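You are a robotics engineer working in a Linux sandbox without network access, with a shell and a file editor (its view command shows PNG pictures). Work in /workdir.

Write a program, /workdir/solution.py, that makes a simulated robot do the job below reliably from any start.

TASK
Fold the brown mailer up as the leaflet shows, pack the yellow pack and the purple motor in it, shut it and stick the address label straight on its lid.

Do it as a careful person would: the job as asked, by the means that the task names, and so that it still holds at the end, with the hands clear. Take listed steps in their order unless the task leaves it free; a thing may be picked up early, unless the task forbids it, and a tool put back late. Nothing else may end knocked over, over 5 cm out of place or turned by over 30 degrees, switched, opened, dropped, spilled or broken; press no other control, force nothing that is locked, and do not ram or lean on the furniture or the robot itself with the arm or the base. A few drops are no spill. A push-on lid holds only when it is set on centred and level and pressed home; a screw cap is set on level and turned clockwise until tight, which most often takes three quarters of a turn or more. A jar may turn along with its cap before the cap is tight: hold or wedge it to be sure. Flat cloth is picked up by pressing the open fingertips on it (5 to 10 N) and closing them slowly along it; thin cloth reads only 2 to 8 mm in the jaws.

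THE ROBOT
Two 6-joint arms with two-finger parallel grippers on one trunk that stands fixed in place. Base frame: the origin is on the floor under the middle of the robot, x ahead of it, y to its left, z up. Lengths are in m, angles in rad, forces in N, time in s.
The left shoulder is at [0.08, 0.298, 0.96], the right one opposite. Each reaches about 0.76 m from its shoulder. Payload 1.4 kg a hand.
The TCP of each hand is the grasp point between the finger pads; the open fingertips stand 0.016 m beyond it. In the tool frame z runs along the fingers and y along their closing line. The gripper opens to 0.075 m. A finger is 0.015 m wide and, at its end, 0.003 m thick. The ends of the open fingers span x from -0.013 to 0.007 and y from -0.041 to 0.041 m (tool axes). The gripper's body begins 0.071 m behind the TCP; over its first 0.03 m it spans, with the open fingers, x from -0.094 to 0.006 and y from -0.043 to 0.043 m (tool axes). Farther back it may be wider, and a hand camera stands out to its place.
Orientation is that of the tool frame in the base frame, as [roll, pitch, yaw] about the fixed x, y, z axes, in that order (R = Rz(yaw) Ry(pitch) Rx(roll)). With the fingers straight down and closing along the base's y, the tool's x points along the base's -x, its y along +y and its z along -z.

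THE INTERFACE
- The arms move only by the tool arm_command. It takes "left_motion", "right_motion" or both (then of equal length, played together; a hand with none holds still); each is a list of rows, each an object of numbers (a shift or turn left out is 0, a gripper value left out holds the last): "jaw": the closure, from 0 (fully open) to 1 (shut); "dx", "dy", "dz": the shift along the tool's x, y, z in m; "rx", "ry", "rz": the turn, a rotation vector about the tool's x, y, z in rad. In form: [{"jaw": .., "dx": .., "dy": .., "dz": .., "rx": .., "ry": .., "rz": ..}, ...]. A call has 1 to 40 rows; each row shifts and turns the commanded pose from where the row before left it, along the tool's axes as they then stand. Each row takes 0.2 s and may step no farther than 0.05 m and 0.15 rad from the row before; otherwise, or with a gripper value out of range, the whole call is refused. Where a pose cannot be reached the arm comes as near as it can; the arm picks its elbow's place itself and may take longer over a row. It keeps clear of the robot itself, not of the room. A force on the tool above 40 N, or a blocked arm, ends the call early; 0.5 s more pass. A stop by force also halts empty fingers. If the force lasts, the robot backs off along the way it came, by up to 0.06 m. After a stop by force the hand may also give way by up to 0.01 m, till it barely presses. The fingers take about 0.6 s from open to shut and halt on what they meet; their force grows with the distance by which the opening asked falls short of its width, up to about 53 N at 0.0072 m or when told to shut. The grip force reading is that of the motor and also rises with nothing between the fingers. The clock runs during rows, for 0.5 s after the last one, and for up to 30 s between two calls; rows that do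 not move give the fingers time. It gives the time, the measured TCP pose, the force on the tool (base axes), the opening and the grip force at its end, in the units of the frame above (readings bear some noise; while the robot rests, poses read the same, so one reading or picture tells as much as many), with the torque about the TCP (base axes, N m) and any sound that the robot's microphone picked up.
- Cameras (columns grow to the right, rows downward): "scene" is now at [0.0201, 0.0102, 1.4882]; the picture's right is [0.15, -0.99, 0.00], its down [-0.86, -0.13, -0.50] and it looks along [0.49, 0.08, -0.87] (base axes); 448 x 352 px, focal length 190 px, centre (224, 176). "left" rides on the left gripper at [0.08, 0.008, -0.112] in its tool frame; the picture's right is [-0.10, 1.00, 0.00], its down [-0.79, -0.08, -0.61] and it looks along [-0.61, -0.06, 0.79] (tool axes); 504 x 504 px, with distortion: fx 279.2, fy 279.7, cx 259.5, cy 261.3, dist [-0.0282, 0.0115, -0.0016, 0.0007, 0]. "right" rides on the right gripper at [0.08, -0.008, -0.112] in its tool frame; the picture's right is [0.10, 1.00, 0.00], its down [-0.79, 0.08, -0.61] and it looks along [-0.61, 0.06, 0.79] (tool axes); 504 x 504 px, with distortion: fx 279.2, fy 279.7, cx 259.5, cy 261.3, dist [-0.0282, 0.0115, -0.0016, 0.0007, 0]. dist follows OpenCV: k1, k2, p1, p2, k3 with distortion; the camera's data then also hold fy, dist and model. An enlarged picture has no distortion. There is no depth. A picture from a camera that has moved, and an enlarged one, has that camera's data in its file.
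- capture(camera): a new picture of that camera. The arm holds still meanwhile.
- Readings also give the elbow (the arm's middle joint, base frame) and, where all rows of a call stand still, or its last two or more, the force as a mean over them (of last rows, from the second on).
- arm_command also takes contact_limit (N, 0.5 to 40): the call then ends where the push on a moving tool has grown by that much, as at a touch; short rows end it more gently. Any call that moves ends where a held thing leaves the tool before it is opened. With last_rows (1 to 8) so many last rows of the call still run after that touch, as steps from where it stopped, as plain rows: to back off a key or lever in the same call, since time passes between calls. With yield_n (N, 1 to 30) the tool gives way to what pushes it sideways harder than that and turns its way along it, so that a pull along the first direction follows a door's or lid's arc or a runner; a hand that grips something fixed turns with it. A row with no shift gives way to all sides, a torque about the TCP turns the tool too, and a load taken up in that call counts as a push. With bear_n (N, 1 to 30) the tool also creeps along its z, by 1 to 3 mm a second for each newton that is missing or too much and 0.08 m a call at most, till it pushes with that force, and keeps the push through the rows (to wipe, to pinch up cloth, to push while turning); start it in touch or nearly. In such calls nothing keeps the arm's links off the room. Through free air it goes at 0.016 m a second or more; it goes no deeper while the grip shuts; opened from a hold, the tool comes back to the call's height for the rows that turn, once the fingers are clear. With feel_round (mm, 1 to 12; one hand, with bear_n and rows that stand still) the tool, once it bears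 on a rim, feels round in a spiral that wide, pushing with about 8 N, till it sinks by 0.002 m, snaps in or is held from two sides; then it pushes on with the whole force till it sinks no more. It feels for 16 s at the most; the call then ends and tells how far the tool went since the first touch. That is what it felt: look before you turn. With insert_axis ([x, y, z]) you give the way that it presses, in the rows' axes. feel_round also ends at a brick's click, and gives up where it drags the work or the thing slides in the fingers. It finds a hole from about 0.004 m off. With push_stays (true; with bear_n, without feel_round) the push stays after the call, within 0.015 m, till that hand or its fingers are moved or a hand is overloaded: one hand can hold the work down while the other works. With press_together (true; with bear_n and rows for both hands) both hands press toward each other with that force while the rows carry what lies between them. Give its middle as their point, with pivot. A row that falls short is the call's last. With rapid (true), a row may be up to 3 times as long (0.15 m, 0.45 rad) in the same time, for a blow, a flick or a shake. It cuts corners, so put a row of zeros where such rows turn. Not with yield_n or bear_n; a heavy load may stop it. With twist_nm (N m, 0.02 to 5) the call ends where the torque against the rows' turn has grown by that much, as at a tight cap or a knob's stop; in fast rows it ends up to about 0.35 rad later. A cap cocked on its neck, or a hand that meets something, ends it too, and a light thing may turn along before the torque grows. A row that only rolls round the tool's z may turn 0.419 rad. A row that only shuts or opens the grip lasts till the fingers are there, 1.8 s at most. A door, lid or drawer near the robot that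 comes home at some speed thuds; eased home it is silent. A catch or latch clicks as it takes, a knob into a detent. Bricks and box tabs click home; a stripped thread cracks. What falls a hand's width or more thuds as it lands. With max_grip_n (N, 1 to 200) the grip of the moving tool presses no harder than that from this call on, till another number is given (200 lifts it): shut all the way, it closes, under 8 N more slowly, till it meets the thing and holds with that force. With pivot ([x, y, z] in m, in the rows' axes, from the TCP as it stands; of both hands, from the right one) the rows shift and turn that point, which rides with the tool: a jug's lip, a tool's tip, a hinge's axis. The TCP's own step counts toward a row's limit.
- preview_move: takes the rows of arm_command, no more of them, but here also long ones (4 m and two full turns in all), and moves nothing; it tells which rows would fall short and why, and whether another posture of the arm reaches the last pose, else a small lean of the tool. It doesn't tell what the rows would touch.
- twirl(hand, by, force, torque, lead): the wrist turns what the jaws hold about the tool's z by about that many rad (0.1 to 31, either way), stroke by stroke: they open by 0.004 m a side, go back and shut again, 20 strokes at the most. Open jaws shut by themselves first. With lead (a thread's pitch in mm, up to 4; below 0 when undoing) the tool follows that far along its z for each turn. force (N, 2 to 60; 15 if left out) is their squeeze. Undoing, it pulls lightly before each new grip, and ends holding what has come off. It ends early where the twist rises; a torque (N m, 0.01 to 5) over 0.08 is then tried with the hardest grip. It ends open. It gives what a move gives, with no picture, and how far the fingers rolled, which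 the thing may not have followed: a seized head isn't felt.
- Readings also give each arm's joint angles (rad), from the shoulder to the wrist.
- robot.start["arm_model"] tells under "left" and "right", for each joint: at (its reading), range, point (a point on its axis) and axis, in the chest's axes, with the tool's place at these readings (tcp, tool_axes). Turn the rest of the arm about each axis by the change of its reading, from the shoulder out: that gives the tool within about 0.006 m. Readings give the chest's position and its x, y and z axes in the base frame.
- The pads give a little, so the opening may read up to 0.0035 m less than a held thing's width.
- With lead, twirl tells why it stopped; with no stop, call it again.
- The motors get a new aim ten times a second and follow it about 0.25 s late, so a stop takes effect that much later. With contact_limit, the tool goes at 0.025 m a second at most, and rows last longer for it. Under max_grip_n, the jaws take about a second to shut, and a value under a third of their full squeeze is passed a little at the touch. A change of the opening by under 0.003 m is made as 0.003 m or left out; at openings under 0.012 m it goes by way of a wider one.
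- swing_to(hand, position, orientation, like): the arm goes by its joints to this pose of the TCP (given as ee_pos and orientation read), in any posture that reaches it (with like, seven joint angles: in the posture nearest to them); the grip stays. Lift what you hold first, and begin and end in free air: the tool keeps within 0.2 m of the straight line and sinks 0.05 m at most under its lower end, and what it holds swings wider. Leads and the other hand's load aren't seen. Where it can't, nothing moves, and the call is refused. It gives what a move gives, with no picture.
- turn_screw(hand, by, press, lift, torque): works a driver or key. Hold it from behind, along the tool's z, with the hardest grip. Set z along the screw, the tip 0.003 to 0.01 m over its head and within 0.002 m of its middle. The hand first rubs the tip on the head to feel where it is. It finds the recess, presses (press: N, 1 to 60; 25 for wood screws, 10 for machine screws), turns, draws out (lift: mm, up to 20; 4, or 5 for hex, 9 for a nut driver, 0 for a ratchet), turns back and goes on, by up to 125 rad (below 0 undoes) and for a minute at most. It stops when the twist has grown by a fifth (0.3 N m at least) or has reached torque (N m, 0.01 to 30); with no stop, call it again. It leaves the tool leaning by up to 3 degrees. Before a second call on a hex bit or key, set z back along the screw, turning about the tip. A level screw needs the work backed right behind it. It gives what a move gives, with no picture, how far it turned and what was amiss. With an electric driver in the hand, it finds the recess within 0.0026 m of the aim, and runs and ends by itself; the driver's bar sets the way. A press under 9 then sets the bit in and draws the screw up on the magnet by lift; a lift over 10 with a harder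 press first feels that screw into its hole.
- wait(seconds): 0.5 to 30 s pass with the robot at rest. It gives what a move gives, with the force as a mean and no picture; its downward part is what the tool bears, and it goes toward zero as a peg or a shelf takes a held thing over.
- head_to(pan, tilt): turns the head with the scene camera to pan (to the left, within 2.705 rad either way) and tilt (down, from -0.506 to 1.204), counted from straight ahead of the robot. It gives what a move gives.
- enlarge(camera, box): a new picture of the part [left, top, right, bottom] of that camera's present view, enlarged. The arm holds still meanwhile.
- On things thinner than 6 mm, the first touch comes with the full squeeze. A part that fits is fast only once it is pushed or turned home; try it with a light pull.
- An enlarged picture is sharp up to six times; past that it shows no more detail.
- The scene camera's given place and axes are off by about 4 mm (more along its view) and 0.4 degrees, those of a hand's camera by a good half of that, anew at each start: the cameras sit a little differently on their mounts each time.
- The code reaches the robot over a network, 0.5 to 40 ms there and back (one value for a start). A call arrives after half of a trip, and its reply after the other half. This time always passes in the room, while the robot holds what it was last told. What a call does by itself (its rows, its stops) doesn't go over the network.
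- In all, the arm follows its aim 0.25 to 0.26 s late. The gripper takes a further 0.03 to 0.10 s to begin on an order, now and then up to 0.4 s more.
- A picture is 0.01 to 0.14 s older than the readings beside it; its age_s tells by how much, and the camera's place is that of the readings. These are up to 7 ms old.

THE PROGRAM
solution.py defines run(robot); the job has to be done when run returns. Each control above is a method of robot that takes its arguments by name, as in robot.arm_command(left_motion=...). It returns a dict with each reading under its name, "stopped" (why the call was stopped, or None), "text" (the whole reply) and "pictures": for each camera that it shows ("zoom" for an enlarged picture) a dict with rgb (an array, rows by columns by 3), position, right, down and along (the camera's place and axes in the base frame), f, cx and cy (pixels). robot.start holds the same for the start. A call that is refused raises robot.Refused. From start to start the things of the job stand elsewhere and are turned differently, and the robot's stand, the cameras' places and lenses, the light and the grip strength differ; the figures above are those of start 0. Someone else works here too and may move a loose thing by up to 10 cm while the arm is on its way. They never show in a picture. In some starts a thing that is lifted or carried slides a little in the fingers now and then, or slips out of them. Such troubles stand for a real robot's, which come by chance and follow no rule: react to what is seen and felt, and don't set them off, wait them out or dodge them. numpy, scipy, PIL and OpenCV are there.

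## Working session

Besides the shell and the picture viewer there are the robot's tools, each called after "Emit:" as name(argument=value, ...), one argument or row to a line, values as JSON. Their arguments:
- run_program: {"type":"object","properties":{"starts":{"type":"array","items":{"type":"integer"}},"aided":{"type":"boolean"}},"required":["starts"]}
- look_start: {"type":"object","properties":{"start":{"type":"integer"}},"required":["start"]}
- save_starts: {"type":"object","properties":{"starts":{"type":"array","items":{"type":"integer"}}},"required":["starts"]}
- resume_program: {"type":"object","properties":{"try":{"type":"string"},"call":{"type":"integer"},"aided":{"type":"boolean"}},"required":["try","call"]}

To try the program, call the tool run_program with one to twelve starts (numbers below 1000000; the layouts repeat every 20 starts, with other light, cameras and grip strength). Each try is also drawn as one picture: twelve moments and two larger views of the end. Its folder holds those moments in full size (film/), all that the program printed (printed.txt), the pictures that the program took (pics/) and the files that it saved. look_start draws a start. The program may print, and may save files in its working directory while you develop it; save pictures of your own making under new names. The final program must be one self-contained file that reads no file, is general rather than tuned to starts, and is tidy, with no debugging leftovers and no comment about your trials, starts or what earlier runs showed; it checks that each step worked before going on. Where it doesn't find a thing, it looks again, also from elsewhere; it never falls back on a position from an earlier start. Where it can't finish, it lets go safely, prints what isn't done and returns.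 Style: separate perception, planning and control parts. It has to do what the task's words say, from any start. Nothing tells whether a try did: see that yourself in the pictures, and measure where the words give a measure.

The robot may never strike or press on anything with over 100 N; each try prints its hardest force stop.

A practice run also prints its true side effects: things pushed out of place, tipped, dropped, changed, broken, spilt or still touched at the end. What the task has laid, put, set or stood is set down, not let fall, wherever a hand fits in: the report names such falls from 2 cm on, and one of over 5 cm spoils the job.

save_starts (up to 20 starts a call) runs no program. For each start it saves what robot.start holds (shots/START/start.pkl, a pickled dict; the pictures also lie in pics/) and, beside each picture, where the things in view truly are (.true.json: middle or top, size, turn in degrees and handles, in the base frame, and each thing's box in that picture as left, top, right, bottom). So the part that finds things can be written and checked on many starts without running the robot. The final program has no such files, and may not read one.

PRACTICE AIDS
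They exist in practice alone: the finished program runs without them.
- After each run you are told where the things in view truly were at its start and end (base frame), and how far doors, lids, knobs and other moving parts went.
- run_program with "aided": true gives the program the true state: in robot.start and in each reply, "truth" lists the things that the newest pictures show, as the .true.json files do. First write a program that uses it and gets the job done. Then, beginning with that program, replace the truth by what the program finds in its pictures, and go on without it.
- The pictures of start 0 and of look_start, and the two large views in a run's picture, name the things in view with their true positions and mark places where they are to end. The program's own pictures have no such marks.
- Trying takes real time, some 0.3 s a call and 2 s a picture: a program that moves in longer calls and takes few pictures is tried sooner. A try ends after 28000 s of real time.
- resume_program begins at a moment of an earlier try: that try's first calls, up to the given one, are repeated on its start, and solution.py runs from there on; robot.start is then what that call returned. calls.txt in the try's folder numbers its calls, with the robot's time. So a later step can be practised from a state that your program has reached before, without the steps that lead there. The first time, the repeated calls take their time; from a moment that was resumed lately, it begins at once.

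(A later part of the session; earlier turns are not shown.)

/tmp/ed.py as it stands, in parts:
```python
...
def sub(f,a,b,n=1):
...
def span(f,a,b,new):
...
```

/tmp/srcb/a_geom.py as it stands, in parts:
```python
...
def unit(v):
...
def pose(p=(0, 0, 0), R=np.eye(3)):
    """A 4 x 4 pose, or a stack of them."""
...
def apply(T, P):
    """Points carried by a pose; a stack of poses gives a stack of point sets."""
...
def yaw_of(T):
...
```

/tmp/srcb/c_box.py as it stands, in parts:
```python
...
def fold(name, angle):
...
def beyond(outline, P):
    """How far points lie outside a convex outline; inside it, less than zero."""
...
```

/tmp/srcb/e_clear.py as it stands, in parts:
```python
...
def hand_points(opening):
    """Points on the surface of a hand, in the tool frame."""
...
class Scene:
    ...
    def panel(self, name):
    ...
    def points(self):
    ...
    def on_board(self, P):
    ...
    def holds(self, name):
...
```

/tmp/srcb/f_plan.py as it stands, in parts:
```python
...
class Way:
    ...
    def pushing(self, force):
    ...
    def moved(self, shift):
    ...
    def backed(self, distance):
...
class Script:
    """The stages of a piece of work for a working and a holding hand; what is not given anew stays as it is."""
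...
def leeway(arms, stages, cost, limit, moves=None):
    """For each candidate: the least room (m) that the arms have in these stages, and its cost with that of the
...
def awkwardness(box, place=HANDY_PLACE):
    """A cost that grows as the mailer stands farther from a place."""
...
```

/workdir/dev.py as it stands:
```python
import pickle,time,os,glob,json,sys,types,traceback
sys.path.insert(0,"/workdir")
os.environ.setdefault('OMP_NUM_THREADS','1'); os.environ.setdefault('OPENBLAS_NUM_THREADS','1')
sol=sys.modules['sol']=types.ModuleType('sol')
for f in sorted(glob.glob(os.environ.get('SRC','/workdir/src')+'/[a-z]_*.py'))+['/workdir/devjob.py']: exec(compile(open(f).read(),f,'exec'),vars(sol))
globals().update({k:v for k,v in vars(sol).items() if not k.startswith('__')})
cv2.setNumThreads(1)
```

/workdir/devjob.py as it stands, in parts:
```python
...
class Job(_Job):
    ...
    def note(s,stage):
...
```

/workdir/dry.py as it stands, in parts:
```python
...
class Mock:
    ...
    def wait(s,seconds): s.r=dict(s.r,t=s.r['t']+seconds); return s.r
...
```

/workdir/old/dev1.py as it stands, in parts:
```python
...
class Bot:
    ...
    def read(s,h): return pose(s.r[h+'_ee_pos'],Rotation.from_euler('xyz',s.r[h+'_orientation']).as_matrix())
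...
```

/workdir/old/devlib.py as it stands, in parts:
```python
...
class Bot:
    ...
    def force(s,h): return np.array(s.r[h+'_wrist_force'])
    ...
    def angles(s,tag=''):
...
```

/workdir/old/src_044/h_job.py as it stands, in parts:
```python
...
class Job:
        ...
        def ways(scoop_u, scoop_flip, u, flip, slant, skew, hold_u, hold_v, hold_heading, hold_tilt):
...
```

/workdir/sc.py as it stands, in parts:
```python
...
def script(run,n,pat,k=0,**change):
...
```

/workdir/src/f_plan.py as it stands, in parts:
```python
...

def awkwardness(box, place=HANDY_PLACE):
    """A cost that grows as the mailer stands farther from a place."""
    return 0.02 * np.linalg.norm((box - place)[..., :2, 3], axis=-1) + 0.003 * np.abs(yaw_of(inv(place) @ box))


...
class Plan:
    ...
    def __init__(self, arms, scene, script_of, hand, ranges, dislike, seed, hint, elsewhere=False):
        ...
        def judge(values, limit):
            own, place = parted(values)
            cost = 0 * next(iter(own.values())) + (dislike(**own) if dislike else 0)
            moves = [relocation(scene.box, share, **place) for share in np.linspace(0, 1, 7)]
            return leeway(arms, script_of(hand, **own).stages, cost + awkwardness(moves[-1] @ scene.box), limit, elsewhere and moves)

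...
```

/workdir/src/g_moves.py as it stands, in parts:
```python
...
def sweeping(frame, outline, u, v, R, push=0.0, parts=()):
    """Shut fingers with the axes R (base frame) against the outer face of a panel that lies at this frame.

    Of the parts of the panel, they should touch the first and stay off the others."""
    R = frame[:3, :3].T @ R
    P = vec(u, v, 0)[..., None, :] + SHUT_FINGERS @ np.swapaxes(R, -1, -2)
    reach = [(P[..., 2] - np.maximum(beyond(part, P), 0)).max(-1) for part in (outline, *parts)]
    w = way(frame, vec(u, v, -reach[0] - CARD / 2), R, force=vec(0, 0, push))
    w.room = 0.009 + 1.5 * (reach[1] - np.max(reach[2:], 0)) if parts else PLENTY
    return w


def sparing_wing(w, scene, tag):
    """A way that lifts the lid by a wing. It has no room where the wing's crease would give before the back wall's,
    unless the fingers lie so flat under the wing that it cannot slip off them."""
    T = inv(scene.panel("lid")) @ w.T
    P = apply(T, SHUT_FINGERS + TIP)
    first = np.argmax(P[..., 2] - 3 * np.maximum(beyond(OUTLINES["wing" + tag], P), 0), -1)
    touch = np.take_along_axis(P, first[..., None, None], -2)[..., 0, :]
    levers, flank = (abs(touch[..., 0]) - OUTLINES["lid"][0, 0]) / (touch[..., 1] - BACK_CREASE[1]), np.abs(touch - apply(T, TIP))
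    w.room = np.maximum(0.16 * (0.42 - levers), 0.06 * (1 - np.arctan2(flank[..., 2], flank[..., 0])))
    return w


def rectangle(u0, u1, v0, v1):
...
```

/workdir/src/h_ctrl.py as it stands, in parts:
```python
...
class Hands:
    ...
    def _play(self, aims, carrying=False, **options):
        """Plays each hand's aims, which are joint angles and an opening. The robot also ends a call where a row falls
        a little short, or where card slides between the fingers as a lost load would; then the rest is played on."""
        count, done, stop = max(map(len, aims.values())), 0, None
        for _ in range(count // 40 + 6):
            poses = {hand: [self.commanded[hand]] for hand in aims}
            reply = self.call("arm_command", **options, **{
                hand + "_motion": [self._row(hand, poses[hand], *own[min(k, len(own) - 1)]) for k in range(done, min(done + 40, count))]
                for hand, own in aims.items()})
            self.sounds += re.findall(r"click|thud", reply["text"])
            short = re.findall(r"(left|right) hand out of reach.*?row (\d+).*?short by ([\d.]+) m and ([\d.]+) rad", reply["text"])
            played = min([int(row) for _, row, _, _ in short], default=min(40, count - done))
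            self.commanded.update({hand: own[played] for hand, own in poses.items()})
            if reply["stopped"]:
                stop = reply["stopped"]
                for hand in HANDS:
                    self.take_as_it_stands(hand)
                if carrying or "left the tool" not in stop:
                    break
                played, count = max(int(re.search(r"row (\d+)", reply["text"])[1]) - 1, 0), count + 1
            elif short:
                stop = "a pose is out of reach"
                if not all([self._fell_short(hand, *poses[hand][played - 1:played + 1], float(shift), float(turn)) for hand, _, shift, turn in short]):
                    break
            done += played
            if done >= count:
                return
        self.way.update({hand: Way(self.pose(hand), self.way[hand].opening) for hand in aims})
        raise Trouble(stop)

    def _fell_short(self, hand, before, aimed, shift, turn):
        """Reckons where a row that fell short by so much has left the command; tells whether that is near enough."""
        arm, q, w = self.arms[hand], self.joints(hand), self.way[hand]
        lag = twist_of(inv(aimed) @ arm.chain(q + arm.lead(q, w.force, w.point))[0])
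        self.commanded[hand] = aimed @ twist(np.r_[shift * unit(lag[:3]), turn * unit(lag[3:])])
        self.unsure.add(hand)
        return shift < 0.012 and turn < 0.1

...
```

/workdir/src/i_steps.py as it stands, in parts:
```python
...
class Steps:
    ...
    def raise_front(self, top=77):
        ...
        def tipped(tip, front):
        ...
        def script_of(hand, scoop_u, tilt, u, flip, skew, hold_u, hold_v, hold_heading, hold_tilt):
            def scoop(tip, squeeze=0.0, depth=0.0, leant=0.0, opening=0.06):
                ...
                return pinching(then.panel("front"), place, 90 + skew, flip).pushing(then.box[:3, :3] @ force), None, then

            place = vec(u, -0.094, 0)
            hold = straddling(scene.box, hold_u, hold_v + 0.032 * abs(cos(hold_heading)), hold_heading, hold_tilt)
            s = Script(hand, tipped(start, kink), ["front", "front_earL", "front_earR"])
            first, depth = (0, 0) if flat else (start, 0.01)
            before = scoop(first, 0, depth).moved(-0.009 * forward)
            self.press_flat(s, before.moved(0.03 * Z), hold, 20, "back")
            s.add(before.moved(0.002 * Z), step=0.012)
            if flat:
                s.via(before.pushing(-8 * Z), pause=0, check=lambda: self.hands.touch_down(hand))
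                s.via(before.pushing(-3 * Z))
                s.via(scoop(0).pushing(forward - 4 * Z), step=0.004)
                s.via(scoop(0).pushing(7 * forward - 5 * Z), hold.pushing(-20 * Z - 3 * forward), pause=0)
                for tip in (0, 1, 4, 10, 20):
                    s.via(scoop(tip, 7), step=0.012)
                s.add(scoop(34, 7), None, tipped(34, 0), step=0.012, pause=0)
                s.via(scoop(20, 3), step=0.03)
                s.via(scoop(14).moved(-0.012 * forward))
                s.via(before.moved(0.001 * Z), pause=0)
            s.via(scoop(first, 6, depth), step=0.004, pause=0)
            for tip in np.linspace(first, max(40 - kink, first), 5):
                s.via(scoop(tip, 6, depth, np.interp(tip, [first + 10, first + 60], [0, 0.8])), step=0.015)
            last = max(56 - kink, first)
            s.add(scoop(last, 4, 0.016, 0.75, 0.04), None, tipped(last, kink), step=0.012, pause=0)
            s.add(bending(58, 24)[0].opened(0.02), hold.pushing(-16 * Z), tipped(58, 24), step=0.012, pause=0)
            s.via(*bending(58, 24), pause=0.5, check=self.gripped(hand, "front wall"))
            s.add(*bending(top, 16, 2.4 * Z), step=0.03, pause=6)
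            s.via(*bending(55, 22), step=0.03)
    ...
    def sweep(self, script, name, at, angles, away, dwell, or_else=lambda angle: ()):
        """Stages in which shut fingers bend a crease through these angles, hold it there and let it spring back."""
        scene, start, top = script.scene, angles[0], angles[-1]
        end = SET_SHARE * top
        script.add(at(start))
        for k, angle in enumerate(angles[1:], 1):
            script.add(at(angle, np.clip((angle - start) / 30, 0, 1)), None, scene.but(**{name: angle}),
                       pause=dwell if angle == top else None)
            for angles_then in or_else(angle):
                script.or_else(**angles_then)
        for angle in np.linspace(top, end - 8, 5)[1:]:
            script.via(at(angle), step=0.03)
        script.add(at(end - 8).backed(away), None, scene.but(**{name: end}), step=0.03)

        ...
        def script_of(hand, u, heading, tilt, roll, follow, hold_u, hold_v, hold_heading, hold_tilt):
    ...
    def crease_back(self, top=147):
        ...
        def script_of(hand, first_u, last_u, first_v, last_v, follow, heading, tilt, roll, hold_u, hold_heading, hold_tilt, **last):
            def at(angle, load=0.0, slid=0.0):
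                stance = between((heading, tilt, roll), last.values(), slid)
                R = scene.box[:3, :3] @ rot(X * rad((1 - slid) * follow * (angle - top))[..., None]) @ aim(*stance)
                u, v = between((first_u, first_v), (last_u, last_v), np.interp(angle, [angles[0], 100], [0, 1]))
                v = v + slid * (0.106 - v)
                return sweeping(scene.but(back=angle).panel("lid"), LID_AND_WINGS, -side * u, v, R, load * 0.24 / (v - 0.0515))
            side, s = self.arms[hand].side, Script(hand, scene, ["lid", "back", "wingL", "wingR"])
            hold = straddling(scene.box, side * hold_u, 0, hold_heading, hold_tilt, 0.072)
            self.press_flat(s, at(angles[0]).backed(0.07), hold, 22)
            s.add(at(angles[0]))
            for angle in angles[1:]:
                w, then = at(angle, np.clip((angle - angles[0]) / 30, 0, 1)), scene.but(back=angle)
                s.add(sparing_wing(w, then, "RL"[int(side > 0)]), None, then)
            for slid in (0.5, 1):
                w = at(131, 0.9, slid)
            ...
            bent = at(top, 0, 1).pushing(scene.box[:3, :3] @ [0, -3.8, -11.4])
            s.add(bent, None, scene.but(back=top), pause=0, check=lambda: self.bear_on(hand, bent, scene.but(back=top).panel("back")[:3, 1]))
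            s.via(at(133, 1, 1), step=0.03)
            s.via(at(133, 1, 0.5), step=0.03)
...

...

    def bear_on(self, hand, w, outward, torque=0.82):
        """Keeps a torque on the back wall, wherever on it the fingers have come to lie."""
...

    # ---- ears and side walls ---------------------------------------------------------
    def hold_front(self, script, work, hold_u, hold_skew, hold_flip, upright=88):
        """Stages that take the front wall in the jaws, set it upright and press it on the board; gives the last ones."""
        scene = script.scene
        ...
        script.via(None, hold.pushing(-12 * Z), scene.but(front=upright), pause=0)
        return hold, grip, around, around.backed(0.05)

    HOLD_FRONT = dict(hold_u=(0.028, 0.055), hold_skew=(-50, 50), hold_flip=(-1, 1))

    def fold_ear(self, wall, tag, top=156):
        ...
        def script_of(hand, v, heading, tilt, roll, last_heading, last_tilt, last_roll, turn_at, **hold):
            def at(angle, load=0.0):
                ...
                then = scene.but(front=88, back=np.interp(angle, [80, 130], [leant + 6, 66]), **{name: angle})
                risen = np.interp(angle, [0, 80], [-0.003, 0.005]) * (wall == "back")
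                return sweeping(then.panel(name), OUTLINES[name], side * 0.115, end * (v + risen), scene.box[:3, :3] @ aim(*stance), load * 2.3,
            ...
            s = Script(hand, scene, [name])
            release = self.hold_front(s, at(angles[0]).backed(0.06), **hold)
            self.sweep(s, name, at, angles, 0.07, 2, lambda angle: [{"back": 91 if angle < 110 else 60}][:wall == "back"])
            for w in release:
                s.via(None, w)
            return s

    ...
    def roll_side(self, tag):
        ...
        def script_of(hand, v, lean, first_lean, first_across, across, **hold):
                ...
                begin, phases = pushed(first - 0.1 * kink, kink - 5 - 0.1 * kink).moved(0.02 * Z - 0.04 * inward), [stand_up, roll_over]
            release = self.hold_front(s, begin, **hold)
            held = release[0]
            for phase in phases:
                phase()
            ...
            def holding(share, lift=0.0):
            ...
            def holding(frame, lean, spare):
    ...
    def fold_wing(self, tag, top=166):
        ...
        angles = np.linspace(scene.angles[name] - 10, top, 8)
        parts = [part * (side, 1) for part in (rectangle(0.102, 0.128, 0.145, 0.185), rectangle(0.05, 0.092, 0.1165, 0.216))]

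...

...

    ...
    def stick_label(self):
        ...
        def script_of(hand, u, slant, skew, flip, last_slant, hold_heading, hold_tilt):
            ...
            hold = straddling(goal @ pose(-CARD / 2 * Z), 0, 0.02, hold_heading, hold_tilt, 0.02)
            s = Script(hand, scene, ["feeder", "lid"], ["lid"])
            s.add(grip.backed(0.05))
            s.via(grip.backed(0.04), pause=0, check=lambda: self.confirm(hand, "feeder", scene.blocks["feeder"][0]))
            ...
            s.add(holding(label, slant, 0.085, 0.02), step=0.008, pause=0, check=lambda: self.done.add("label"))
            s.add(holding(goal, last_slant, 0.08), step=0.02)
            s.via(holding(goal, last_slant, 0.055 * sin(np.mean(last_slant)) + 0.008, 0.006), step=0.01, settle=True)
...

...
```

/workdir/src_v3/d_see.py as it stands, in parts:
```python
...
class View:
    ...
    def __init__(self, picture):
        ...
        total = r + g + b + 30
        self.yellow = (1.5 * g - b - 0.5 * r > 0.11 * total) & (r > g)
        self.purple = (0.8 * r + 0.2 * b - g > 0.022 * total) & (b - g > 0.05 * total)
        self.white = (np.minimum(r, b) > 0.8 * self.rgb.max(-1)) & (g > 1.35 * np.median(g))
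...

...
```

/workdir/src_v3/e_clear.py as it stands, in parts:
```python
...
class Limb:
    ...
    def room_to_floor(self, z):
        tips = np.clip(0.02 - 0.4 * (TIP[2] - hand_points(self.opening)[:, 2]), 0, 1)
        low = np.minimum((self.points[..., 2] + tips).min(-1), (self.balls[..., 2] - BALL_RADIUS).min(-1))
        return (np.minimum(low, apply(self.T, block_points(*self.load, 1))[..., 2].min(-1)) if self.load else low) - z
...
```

```bash
cd /workdir && cat > t5.py <<'E'
from sc import *
for run in('076','079'):
 for d in sorted(glob.glob(f'runs/{run}_start*')):
  n=d.split('start')[1]; L=[s for s in open(d+'/log.txt').read().split('STEP ')[1:] if s.startswith('crease_back') and 'move the mailer' not in s]
  for k,l in enumerate(L):
    if 'bear' not in l: continue
    try: j,s=script(run,n,'crease_back',k)
    except Exception as e: continue
    o=[]
    for st in [st for st in s.stages if st.weighed][2:5]:
        w=st.ways[s.hand]; T=inv(st.scene.panel('lid'))@w.T; P=apply(T,SHUT_FINGERS+TIP); tag='wing'+'LR'[s.hand=='right']; i=np.argmax(P[:,2]-3*np.maximum(beyond(OUTLINES[tag],P),0))
        o.append('%3.0f %3.0f %s'%(apply(T,TIP)[2]*1e3,deg(np.arcsin(-T[2,2])),np.int32(P[i]*1e3)))
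    print(run,n,re.findall(r'plan fold.*? heading=(\S+) tilt=(\S+) roll=(\S+).*room (\S+)',l)[0],' | '.join(o),re.findall(r'look.*? (back=\S+).*?(wing.=\S+)? +\|',l))
E
python t5.py | tr -d "'"
```

```text
076 0 (10.6, 39.2, -61.4, 14) -43  21 [-102  199  -10] | -31   8 [-82 203 -12] | -16  -5 [-70 209  -5] [(back=89, )]
076 12 (149, 60.9, -116, 17) -48  25 [100 198 -11] | -43  19 [ 80 203 -18] | -37  11 [ 74 211 -17] [(back=89, )]
076 14 (124, 63.8, -148, 10) -75  58 [120 175  -1] | -76  49 [103 198 -14] | -70  37 [ 77 208 -36] [(back=44, )]
076 14 (138, 64.3, -127, 16) -68  47 [127 175 -16] | -59  41 [117 194  -8] | -59  31 [ 83 203 -33] [(back=92, wingR=17)]
076 15 (166, 62.4, -30.4, 13) -36  10 [100 198 -15] | -33   4 [ 83 202 -18] | -22  -2 [ 70 207 -11] [(back=92, )]
076 16 (126, 61.8, -146, 9) -77  59 [122 162  -8] | -75  53 [112 185  -1] | -71  41 [ 89 202 -17] [(back=47, )]
076 16 (145, 70, -101, 9) -71  40 [115 193  -1] | -64  37 [126 175 -24] | -50  30 [119 192 -10] [(back=91, wingR=9)]
076 18 (132, 59.4, -143, 11) -71  51 [121 181  -1] | -70  42 [ 94 201 -21] | -63  31 [ 71 210 -32] [(back=36, )]
076 18 (139, 65.8, -109, 10) -73  46 [ 99 199 -18] | -62  40 [125 188  -8] | -51  30 [ 86 203 -17] [(back=89, wingR=25)]
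076 19 (138, 53.7, -131, 11) -73  52 [128 165 -21] | -62  42 [124 191  -2] | -57  29 [ 87 203 -26] [(back=88, )]
076 2 (332, 67.8, 238, 6) -17  -7 [-70 213  -5] |  -9 -19 [-75 190 -29] |  -8 -28 [-71 180 -38] [(back=88, )]
076 4 (155, 70, -118, 14) -53  31 [ 98 198 -23] | -47  28 [124 184  -7] | -44  21 [ 91 202 -10] [(back=94, wingR=7)]
079 21 (140, 50.5, -113, 12) -74  50 [126 179 -26] | -58  39 [113 193 -11] | -48  25 [ 92 202 -13] [(back=90, )]
079 23 (144, 67.1, -99, 14) -65  38 [125 183 -20] | -53  32 [113 193 -13] | -42  24 [ 96 199 -12] [(back=88, )]
079 26 (152, 63.1, -106, 5) -67  37 [ 96 201  -1] | -54  31 [122 185 -12] | -41  22 [ 88 201 -15] [(back=88, wingR=6)]
079 27 (135, 62.9, -110, 5) -78  51 [107 193  -1] | -67  45 [126 182 -13] | -55  34 [ 96 200 -19] [(back=37, )]
079 27 (138, 70, -109, 11) -74  45 [127 174 -29] | -63  41 [123 192  -9] | -53  32 [ 80 205 -21] [(back=82, wingR=6)]
079 28 (147, 57.3, -114, 13) -61  38 [120 187  -9] | -50  30 [105 197 -11] | -43  19 [ 94 202 -16] [(back=90, )]
079 29 (158, 62.8, -115, 16) -48  28 [121 191  -7] | -41  21 [ 92 202 -11] | -37  13 [ 72 209 -15] [(back=97, )]
079 30 (228, 43.9, -94.7, 9)  -8 -10 [ 63 218  -7] |  -8 -26 [ 59 230 -20] |  -7 -41 [ 55 234 -38] [(back=86(!89), )]
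079 31 (23, 68.9, -78, 16) -60  30 [-83 206 -24] | -48  25 [-124  191  -13] | -35  18 [-89 202 -11] [(back=92, )]
079 33 (137, 67.8, -116, 15) -69  46 [127 174 -16] | -58  40 [112 194  -7] | -55  31 [ 77 206 -25] [(back=96, )]
079 37 (334, 59.8, 209, 4)  -7 -16 [-75 202  -2] |  -8 -24 [-66 215 -10] |  -8 -32 [-74 193 -46] [(back=89, )]
079 39 (138, 62.9, -124, 11) -74  48 [100 198 -26] | -62  43 [126 185  -2] | -58  33 [ 89 201 -20] [(back=92, wingR=8)]
```

```bash
cd /workdir && cp -r src src_v4 && cat ed.py && cat > e1.py <<'E'
from ed import *
sub('e_clear','''        tips = np.clip(0.02 - 0.4 * (TIP[2] - hand_points(self.opening)[:, 2]), 0, 1)
''','''        tips = np.clip(0.02 - 0.4 * (TIP[2] - hand_points(self.opening)[:, 2]), 0, 1) + 3 * np.minimum(self.points[..., 2] - z + 0.004, 0)
''')
sub('g_moves','''    Of the parts of the panel, they should touch the first and stay off the others."""''','''    They should not cross its rim steeply; of its parts, they should touch the first and stay off the others."""''')
sub('g_moves','''    w.room = 0.009 + 1.5 * (reach[1] - np.max(reach[2:], 0)) if parts else PLENTY
''','''    w.room = np.minimum(0.085 + 0.11 * R[..., 2, 2], 0.009 + 1.5 * (reach[1] - np.max(reach[2:], 0)) if parts else PLENTY)
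''')
sub('g_moves','''    w.room = np.maximum(0.16 * (0.42 - levers), 0.06 * (1 - np.arctan2(flank[..., 2], flank[..., 0])))''','''    w.room = np.minimum(w.room, np.maximum(0.16 * (0.42 - levers), 0.06 * (1 - np.arctan2(flank[..., 2], flank[..., 0]))))''')
sub('d_see','''        self.yellow = (1.5 * g - b - 0.5 * r > 0.11 * total) & (r > g)
''','''        self.yellow = cv2.morphologyEx(np.uint8((1.5 * g - b - 0.5 * r > 0.11 * total) & (r > g)), cv2.MORPH_OPEN, np.ones((3, 3))) > 0
''')
# begin
sub('i_steps','''            s.add(before.moved(0.002 * Z), step=0.012)
''','''            s.add(before.moved(0.002 * Z), step=0.012)
            s.ways[hand].room = np.abs(scene.on_board(apply(before.T, before.point)) + 0.001) + (-0.007 if flat else PLENTY)
''')
sub('i_steps','''                for tip in (0, 1, 4, 10, 20):
                    s.via(scoop(tip, 7), step=0.012)
''','''                for tip in (0, 1, 4, 10, 20):
                    s.add(scoop(tip, 7), None, tipped(tip, 0), step=0.012, weighed=tip == 10)
''')
sub('i_steps','''                s.via(before.moved(0.001 * Z), pause=0)
''','''                s.via(before.moved(0.001 * Z), None, tipped(0, 0))
                s.via(before.pushing(-3 * Z), pause=0)
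                s.via(scoop(0).pushing(3 * forward - 3 * Z), step=0.004)
''')
# bear_on
span('i_steps','    def bear_on(','    # ---- ears and side walls','''    def bear_on(self, hand, w, wall, torque=0.82):
        """Keeps a torque on the back wall, wherever on it the fingers have come to lie, and eases it as the wall creeps."""
        outward, inward = wall[:3, 1], wall[:3, 2]
        reached = lambda: apply(self.hands.pose(hand), TIP) - apply(w.T, TIP)
        start = reached() @ inward
        for k in range(5):
            lever, crept = 0.0545 + reached() @ outward, reached() @ inward - start
            torque = np.clip(torque * (1 - 30 * (crept - 0.009) * (k > 0)), 0.6, 0.92)
            self.hands.go(hand, w.pushing(unit(w.force) * torque / max(lever, 0.056) + np.clip(500 * (0.05 - lever), 0, 4) * outward))
            self.hands.wait(2)
            self.note("bear")

''')
sub('i_steps','''self.bear_on(hand, bent, scene.but(back=top).panel("back")[:3, 1]))''','''self.bear_on(hand, bent, scene.but(back=top).panel("back")))''')
# hold_front / release
span('i_steps','        return hold, grip, around, around.backed(0.05)','    HOLD_FRONT =','''
        def release():
            script.via(None, hold)
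            for w in (grip, around, around.backed(0.05)):
                script.via(None, w, script.scene.but(front=scene.angles["front"]))
        return hold, release

''')
sub('i_steps','''set it upright and press it on the board; gives the last ones."""''','''set it upright and press it on the board.

        Gives the holding hand's way, and a function that adds the stages in which it lets go."""''')
s=open('src/i_steps.py').read()
s=s.replace('''            for w in release:
                s.via(None, w)
''','''            release()
''').replace('''            release = self.hold_front(s, begin, **hold)
            held = release[0]
''','''            held, release = self.hold_front(s, begin, **hold)
''').replace('            release = self.hold_front(','            _, release = self.hold_front(')
open('src/i_steps.py','w').write(s)
sub('i_steps','''                       pause=dwell if angle == top else None)''','''                       step=0.009, pause=dwell if angle == top else None)''')
sub('i_steps','np.interp(angle, [0, 80], [-0.003, 0.005]) * (wall == "back")','np.interp(angle, [30, 90], [-0.006, 0.003]) * (wall == "back")')
sub('i_steps','''rectangle(0.05, 0.092, 0.1165, 0.216))]''','''rectangle(0.05, 0.092, 0.1165, 0.216),
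                                               rectangle(0.08, 0.128, 0.192, 0.21))]''')
# label
sub('i_steps','''            s = Script(hand, scene, ["feeder", "lid"], ["lid"])''','''            s = Script(hand, scene, ["feeder", "lid"], ["lid"])
            load = inv(holding(label, 0).T) @ label @ pose(0.01 * Y), np.array([0.06, 0.06, 0.02])''')
sub('i_steps','s.add(holding(goal, last_slant, 0.08), step=0.02)','s.add(holding(goal, last_slant, 0.08), free=True, load=load)')
sub('h_ctrl','range(count // 40 + 6)','range(count // 40 + 14)')
sub('h_ctrl','return shift < 0.012 and turn < 0.1','return shift < (0.022 if w.force.any() else 0.012) and turn < 0.1')
# planning: keep the mailer square once it is filled
sub('f_plan','''def awkwardness(box, place=HANDY_PLACE):
    """A cost that grows as the mailer stands farther from a place."""
    return 0.02 * np.linalg.norm((box - place)[..., :2, 3], axis=-1) + 0.003 * np.abs(yaw_of(inv(place) @ box))''','''def awkwardness(box, place=HANDY_PLACE, filled=False):
    """A cost that grows as the mailer stands farther from a place. Once filled, it should keep facing the robot for its label."""
    turn = np.abs(yaw_of(inv(place) @ box))
    return 0.02 * np.linalg.norm((box - place)[..., :2, 3], axis=-1) + 0.003 * turn + 0.1 * filled * np.maximum(turn - 0.3, 0)''')
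sub('f_plan','''            return leeway(arms, script_of(hand, **own).stages, cost + awkwardness(moves[-1] @ scene.box), limit, elsewhere and moves)''','''            cost = cost + awkwardness(moves[-1] @ scene.box, filled=scene.holds("pack"))
            return leeway(arms, script_of(hand, **own).stages, cost, limit, elsewhere and moves)''')
E
python e1.py; (python replan.py 079 'crease_back try 0' 21 26 27 33 39 37 30; python replan.py 076 'crease_back try 0' 14 16 18;  python replan.py 079 'begin try 0' 25 28 39) | cut -c1-200 > a.txt & python replan.py 079 'fold_ear back . try 0' 21 23 26 27 29 33 | cut -c1-200 > b.txt; wait; cat a.txt b.txt
```

```text
import re
def sub(f,a,b,n=1):
    s=open('/workdir/'+f).read(); assert s.count(a)>=1,(f,a[:60]); assert n!=1 or s.count(a)==1,(f,a[:60],s.count(a)); open('/workdir/'+f,'w').write(s.replace(a,b))
def span(f,a,b,new):
    s=open('/workdir/'+f).read(); i=s.index(a); k=s.index(b,i) if b else len(s); open('/workdir/'+f,'w').write(s[:i]+new+s[k:])
21 93 right fu=0.0902 lu=0.0476 fv=0.185 lv=0.179 follow=0.0229 heading=140 tilt=50.5 roll=-113 lheading=199 ltilt=3.56 lroll=-137 room 12 cost 56
26 93 right fu=0.0502 lu=0.0477 fv=0.167 lv=0.197 follow=0.0016 heading=152 tilt=63.1 roll=-106 lheading=158 ltilt=33.7 lroll=-44.6 room 5 cost 57
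27 93 right fu=0.0863 lu=0.0556 fv=0.165 lv=0.191 follow=0.0706 heading=135 tilt=62.9 roll=-110 lheading=169 ltilt=39 lroll=-10.1 room 5 cost 67
33 93 right fu=0.0791 lu=0.0446 fv=0.18 lv=0.2 follow=0.197 heading=137 tilt=67.8 roll=-116 lheading=168 ltilt=49.9 lroll=-48.1 room 15 cost 44
39 93 right fu=0.0926 lu=0.0502 fv=0.182 lv=0.192 follow=0.0288 heading=138 tilt=62.9 roll=-124 lheading=145 ltilt=33.7 lroll=-78.6 room 11 cost 54
37 93 right fu=0.0744 lu=0.0121 fv=0.179 lv=0.176 follow=0.0226 heading=354 tilt=67 roll=90 lheading=289 ltilt=31.4 lroll=62.9 room -30 cost 2000
30 130 right fu=0.0719 lu=0.0279 fv=0.186 lv=0.198 follow=0.133 heading=223 tilt=45.8 roll=-30.7 lheading=236 ltilt=43.2 lroll=9.59 room 13 cost 50
14 92 right fu=0.0886 lu=0.0398 fv=0.19 lv=0.185 follow=0.174 heading=133 tilt=70 roll=-120 lheading=140 ltilt=8.87 lroll=-45.8 room 9 cost 58
16 92 right fu=0.0929 lu=0.049 fv=0.19 lv=0.188 follow=0.0269 heading=128 tilt=63.9 roll=-129 lheading=152 ltilt=46.9 lroll=-93.9 room 8 cost 74
18 92 right fu=0.0872 lu=0.0457 fv=0.175 lv=0.181 follow=0 heading=149 tilt=59.3 roll=-113 lheading=173 ltilt=15.5 lroll=-71.4 room 12 cost 54
25 62 left scoop_u=-0.0265 tilt=8.23 u=-0.028 flip=-0.208 skew=-19 room 10 cost 7
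28 62 right scoop_u=0.0331 tilt=7.06 u=0.0312 flip=-1 skew=17.6 room 11 cost 8
39 62 right scoop_u=0.0244 tilt=8.22 u=0.0287 flip=0.294 skew=-1.22 room 19 cost 4
21 133 back L left heading=15.5 tilt=45.2 roll=-51 lheading=43.5 ltilt=41.6 lroll=-12.5 turn_at=65.5 v=0.0709 room 9 cost 15
21 169 back R right heading=181 tilt=45.2 roll=-115 lheading=140 ltilt=47.7 lroll=-173 turn_at=50.4 v=0.0739 room 10 cost 12
23 133 back L left heading=-3.04 tilt=45.5 roll=-65.9 lheading=36.2 ltilt=46.7 lroll=-15.4 turn_at=57.7 v=0.0729 room 12 cost 14
23 183 back R right heading=168 tilt=40.3 roll=-133 lheading=142 ltilt=48 lroll=-177 turn_at=50 v=0.074 room 9 cost 13
26 133 back L left heading=-20.2 tilt=58 roll=-137 lheading=33.6 ltilt=48 lroll=-30.8 turn_at=50.1 v=0.0695 room 12 cost 12
26 169 back R right heading=130 tilt=50 roll=-146 lheading=132 ltilt=32 lroll=-197 turn_at=83.6 v=0.0737 room 2 cost 43
27 144 back L left heading=23.3 tilt=40.3 roll=-31.1 lheading=38 ltilt=44.4 lroll=-6.64 turn_at=60.5 v=0.0729 room 9 cost 13
27 170 back R right heading=183 tilt=28.6 roll=-133 lheading=139 ltilt=48 lroll=-152 turn_at=52.8 v=0.0704 room 5 cost 55
29 133 back L left heading=-14.1 tilt=46.1 roll=-101 lheading=33.2 ltilt=47.9 lroll=-11 turn_at=58.1 v=0.074 room 7 cost 24
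29 183 back R right heading=170 tilt=55.8 roll=-106 lheading=138 ltilt=44.9 lroll=4.3 turn_at=73.5 v=0.072 room 3 cost 57
33 133 back L left heading=-35.7 tilt=38.3 roll=-7.38 lheading=31.4 ltilt=47.6 lroll=-2.48 turn_at=50.3 v=0.0725 room 6 cost 33
33 159 back R right heading=153 tilt=55.7 roll=-122 lheading=116 ltilt=48 lroll=-114 turn_at=99.2 v=0.0674 room 3 cost 37Traceback (most recent call last):
  File "/workdir/e1.py", line 2, in <module>
    sub('e_clear','''        tips = np.clip(0.02 - 0.4 * (TIP[2] - hand_points(self.opening)[:, 2]), 0, 1)
    ~~~^^^^^^^^^^^^^^^^^^^^^^^^^^^^^^^^^^^^^^^^^^^^^^^^^^^^^^^^^^^^^^^^^^^^^^^^^^^^^^^^^^^^^^^^^^^^^^^^^^^
    ''','''        tips = np.clip(0.02 - 0.4 * (TIP[2] - hand_points(self.opening)[:, 2]), 0, 1) + 3 * np.minimum(self.points[..., 2] - z + 0.004, 0)
    ^^^^^^^^^^^^^^^^^^^^^^^^^^^^^^^^^^^^^^^^^^^^^^^^^^^^^^^^^^^^^^^^^^^^^^^^^^^^^^^^^^^^^^^^^^^^^^^^^^^^^^^^^^^^^^^^^^^^^^^^^^^^^^^^^^^^^^^^^^^^^^^^^
    ''')
    ^^^^
  File "/workdir/ed.py", line 3, in sub
    s=open('/workdir/'+f).read(); assert s.count(a)>=1,(f,a[:60]); assert n!=1 or s.count(a)==1,(f,a[:60],s.count(a)); open('/workdir/'+f,'w').write(s.replace(a,b))
      ~~~~^^^^^^^^^^^^^^^
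FileNotFoundError: [Errno 2] No such file or directory: '/workdir/e_clear'
```

```bash
cd /workdir && cat ed.py && wc -l src/*.py && cat solution.py && wc e1.py
```

```text
import re
def sub(f,a,b,n=1):
    s=open('/workdir/'+f).read(); assert s.count(a)>=1,(f,a[:60]); assert n!=1 or s.count(a)==1,(f,a[:60],s.count(a)); open('/workdir/'+f,'w').write(s.replace(a,b))
def span(f,a,b,new):
    s=open('/workdir/'+f).read(); i=s.index(a); k=s.index(b,i) if b else len(s); open('/workdir/'+f,'w').write(s[:i]+new+s[k:])
   148 src/a_geom.py
   123 src/b_arm.py
    63 src/c_box.py
   356 src/d_see.py
   216 src/e_clear.py
   239 src/f_plan.py
    97 src/g_moves.py
   239 src/h_ctrl.py
   730 src/i_steps.py
   280 src/j_job.py
  2491 total
exec(open('/workdir/dev.py').read())
Job.stop=staticmethod(lambda j,key: j.attempt>=3 or j.hands.reading['t']>1700)
def run(robot):
    if int(robot.start['left_ee_pos'][0]*1e4)%2:
        sh=Job.stroke_home
        def stroke_home(s,hand,tag,home,inward):
            if tag=='R' and not s.attempt: log('  SKIPPED STROKE'); s.done-={'seatedL','seatedR'}
            else: sh(s,hand,tag,home,inward)
        Job.stroke_home=stroke_home
    dev_run(robot)
  82  731 6125 e1.py
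```

```bash
cd /workdir && cat e1.py
```

```text
from ed import *
sub('e_clear','''        tips = np.clip(0.02 - 0.4 * (TIP[2] - hand_points(self.opening)[:, 2]), 0, 1)
''','''        tips = np.clip(0.02 - 0.4 * (TIP[2] - hand_points(self.opening)[:, 2]), 0, 1) + 3 * np.minimum(self.points[..., 2] - z + 0.004, 0)
''')
sub('g_moves','''    Of the parts of the panel, they should touch the first and stay off the others."""''','''    They should not cross its rim steeply; of its parts, they should touch the first and stay off the others."""''')
sub('g_moves','''    w.room = 0.009 + 1.5 * (reach[1] - np.max(reach[2:], 0)) if parts else PLENTY
''','''    w.room = np.minimum(0.085 + 0.11 * R[..., 2, 2], 0.009 + 1.5 * (reach[1] - np.max(reach[2:], 0)) if parts else PLENTY)
''')
sub('g_moves','''    w.room = np.maximum(0.16 * (0.42 - levers), 0.06 * (1 - np.arctan2(flank[..., 2], flank[..., 0])))''','''    w.room = np.minimum(w.room, np.maximum(0.16 * (0.42 - levers), 0.06 * (1 - np.arctan2(flank[..., 2], flank[..., 0]))))''')
sub('d_see','''        self.yellow = (1.5 * g - b - 0.5 * r > 0.11 * total) & (r > g)
''','''        self.yellow = cv2.morphologyEx(np.uint8((1.5 * g - b - 0.5 * r > 0.11 * total) & (r > g)), cv2.MORPH_OPEN, np.ones((3, 3))) > 0
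''')
# begin
sub('i_steps','''            s.add(before.moved(0.002 * Z), step=0.012)
''','''            s.add(before.moved(0.002 * Z), step=0.012)
            s.ways[hand].room = np.abs(scene.on_board(apply(before.T, before.point)) + 0.001) + (-0.007 if flat else PLENTY)
''')
sub('i_steps','''                for tip in (0, 1, 4, 10, 20):
                    s.via(scoop(tip, 7), step=0.012)
''','''                for tip in (0, 1, 4, 10, 20):
                    s.add(scoop(tip, 7), None, tipped(tip, 0), step=0.012, weighed=tip == 10)
''')
sub('i_steps','''                s.via(before.moved(0.001 * Z), pause=0)
''','''                s.via(before.moved(0.001 * Z), None, tipped(0, 0))
                s.via(before.pushing(-3 * Z), pause=0)
                s.via(scoop(0).pushing(3 * forward - 3 * Z), step=0.004)
''')
# bear_on
span('i_steps','    def bear_on(','    # ---- ears and side walls','''    def bear_on(self, hand, w, wall, torque=0.82):
        """Keeps a torque on the back wall, wherever on it the fingers have come to lie, and eases it as the wall creeps."""
        outward, inward = wall[:3, 1], wall[:3, 2]
        reached = lambda: apply(self.hands.pose(hand), TIP) - apply(w.T, TIP)
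        start = reached() @ inward
        for k in range(5):
            lever, crept = 0.0545 + reached() @ outward, reached() @ inward - start
            torque = np.clip(torque * (1 - 30 * (crept - 0.009) * (k > 0)), 0.6, 0.92)
            self.hands.go(hand, w.pushing(unit(w.force) * torque / max(lever, 0.056) + np.clip(500 * (0.05 - lever), 0, 4) * outward))
            self.hands.wait(2)
            self.note("bear")

''')
sub('i_steps','''self.bear_on(hand, bent, scene.but(back=top).panel("back")[:3, 1]))''','''self.bear_on(hand, bent, scene.but(back=top).panel("back")))''')
# hold_front / release
span('i_steps','        return hold, grip, around, around.backed(0.05)','    HOLD_FRONT =','''
        def release():
            script.via(None, hold)
            for w in (grip, around, around.backed(0.05)):
                script.via(None, w, script.scene.but(front=scene.angles["front"]))
        return hold, release

''')
sub('i_steps','''set it upright and press it on the board; gives the last ones."""''','''set it upright and press it on the board.

        Gives the holding hand's way, and a function that adds the stages in which it lets go."""''')
s=open('src/i_steps.py').read()
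s=s.replace('''            for w in release:
                s.via(None, w)
''','''            release()
''').replace('''            release = self.hold_front(s, begin, **hold)
            held = release[0]
''','''            held, release = self.hold_front(s, begin, **hold)
''').replace('            release = self.hold_front(','            _, release = self.hold_front(')
open('src/i_steps.py','w').write(s)
sub('i_steps','''                       pause=dwell if angle == top else None)''','''                       step=0.009, pause=dwell if angle == top else None)''')
sub('i_steps','np.interp(angle, [0, 80], [-0.003, 0.005]) * (wall == "back")','np.interp(angle, [30, 90], [-0.006, 0.003]) * (wall == "back")')
sub('i_steps','''rectangle(0.05, 0.092, 0.1165, 0.216))]''','''rectangle(0.05, 0.092, 0.1165, 0.216),
                                               rectangle(0.08, 0.128, 0.192, 0.21))]''')
# label
sub('i_steps','''            s = Script(hand, scene, ["feeder", "lid"], ["lid"])''','''            s = Script(hand, scene, ["feeder", "lid"], ["lid"])
            load = inv(holding(label, 0).T) @ label @ pose(0.01 * Y), np.array([0.06, 0.06, 0.02])''')
sub('i_steps','s.add(holding(goal, last_slant, 0.08), step=0.02)','s.add(holding(goal, last_slant, 0.08), free=True, load=load)')
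sub('h_ctrl','range(count // 40 + 6)','range(count // 40 + 14)')
sub('h_ctrl','return shift < 0.012 and turn < 0.1','return shift < (0.022 if w.force.any() else 0.012) and turn < 0.1')
# planning: keep the mailer square once it is filled
sub('f_plan','''def awkwardness(box, place=HANDY_PLACE):
    """A cost that grows as the mailer stands farther from a place."""
    return 0.02 * np.linalg.norm((box - place)[..., :2, 3], axis=-1) + 0.003 * np.abs(yaw_of(inv(place) @ box))''','''def awkwardness(box, place=HANDY_PLACE, filled=False):
    """A cost that grows as the mailer stands farther from a place. Once filled, it should keep facing the robot for its label."""
    turn = np.abs(yaw_of(inv(place) @ box))
    return 0.02 * np.linalg.norm((box - place)[..., :2, 3], axis=-1) + 0.003 * turn + 0.1 * filled * np.maximum(turn - 0.3, 0)''')
sub('f_plan','''            return leeway(arms, script_of(hand, **own).stages, cost + awkwardness(moves[-1] @ scene.box), limit, elsewhere and moves)''','''            cost = cost + awkwardness(moves[-1] @ scene.box, filled=scene.holds("pack"))
            return leeway(arms, script_of(hand, **own).stages, cost, limit, elsewhere and moves)''')
```

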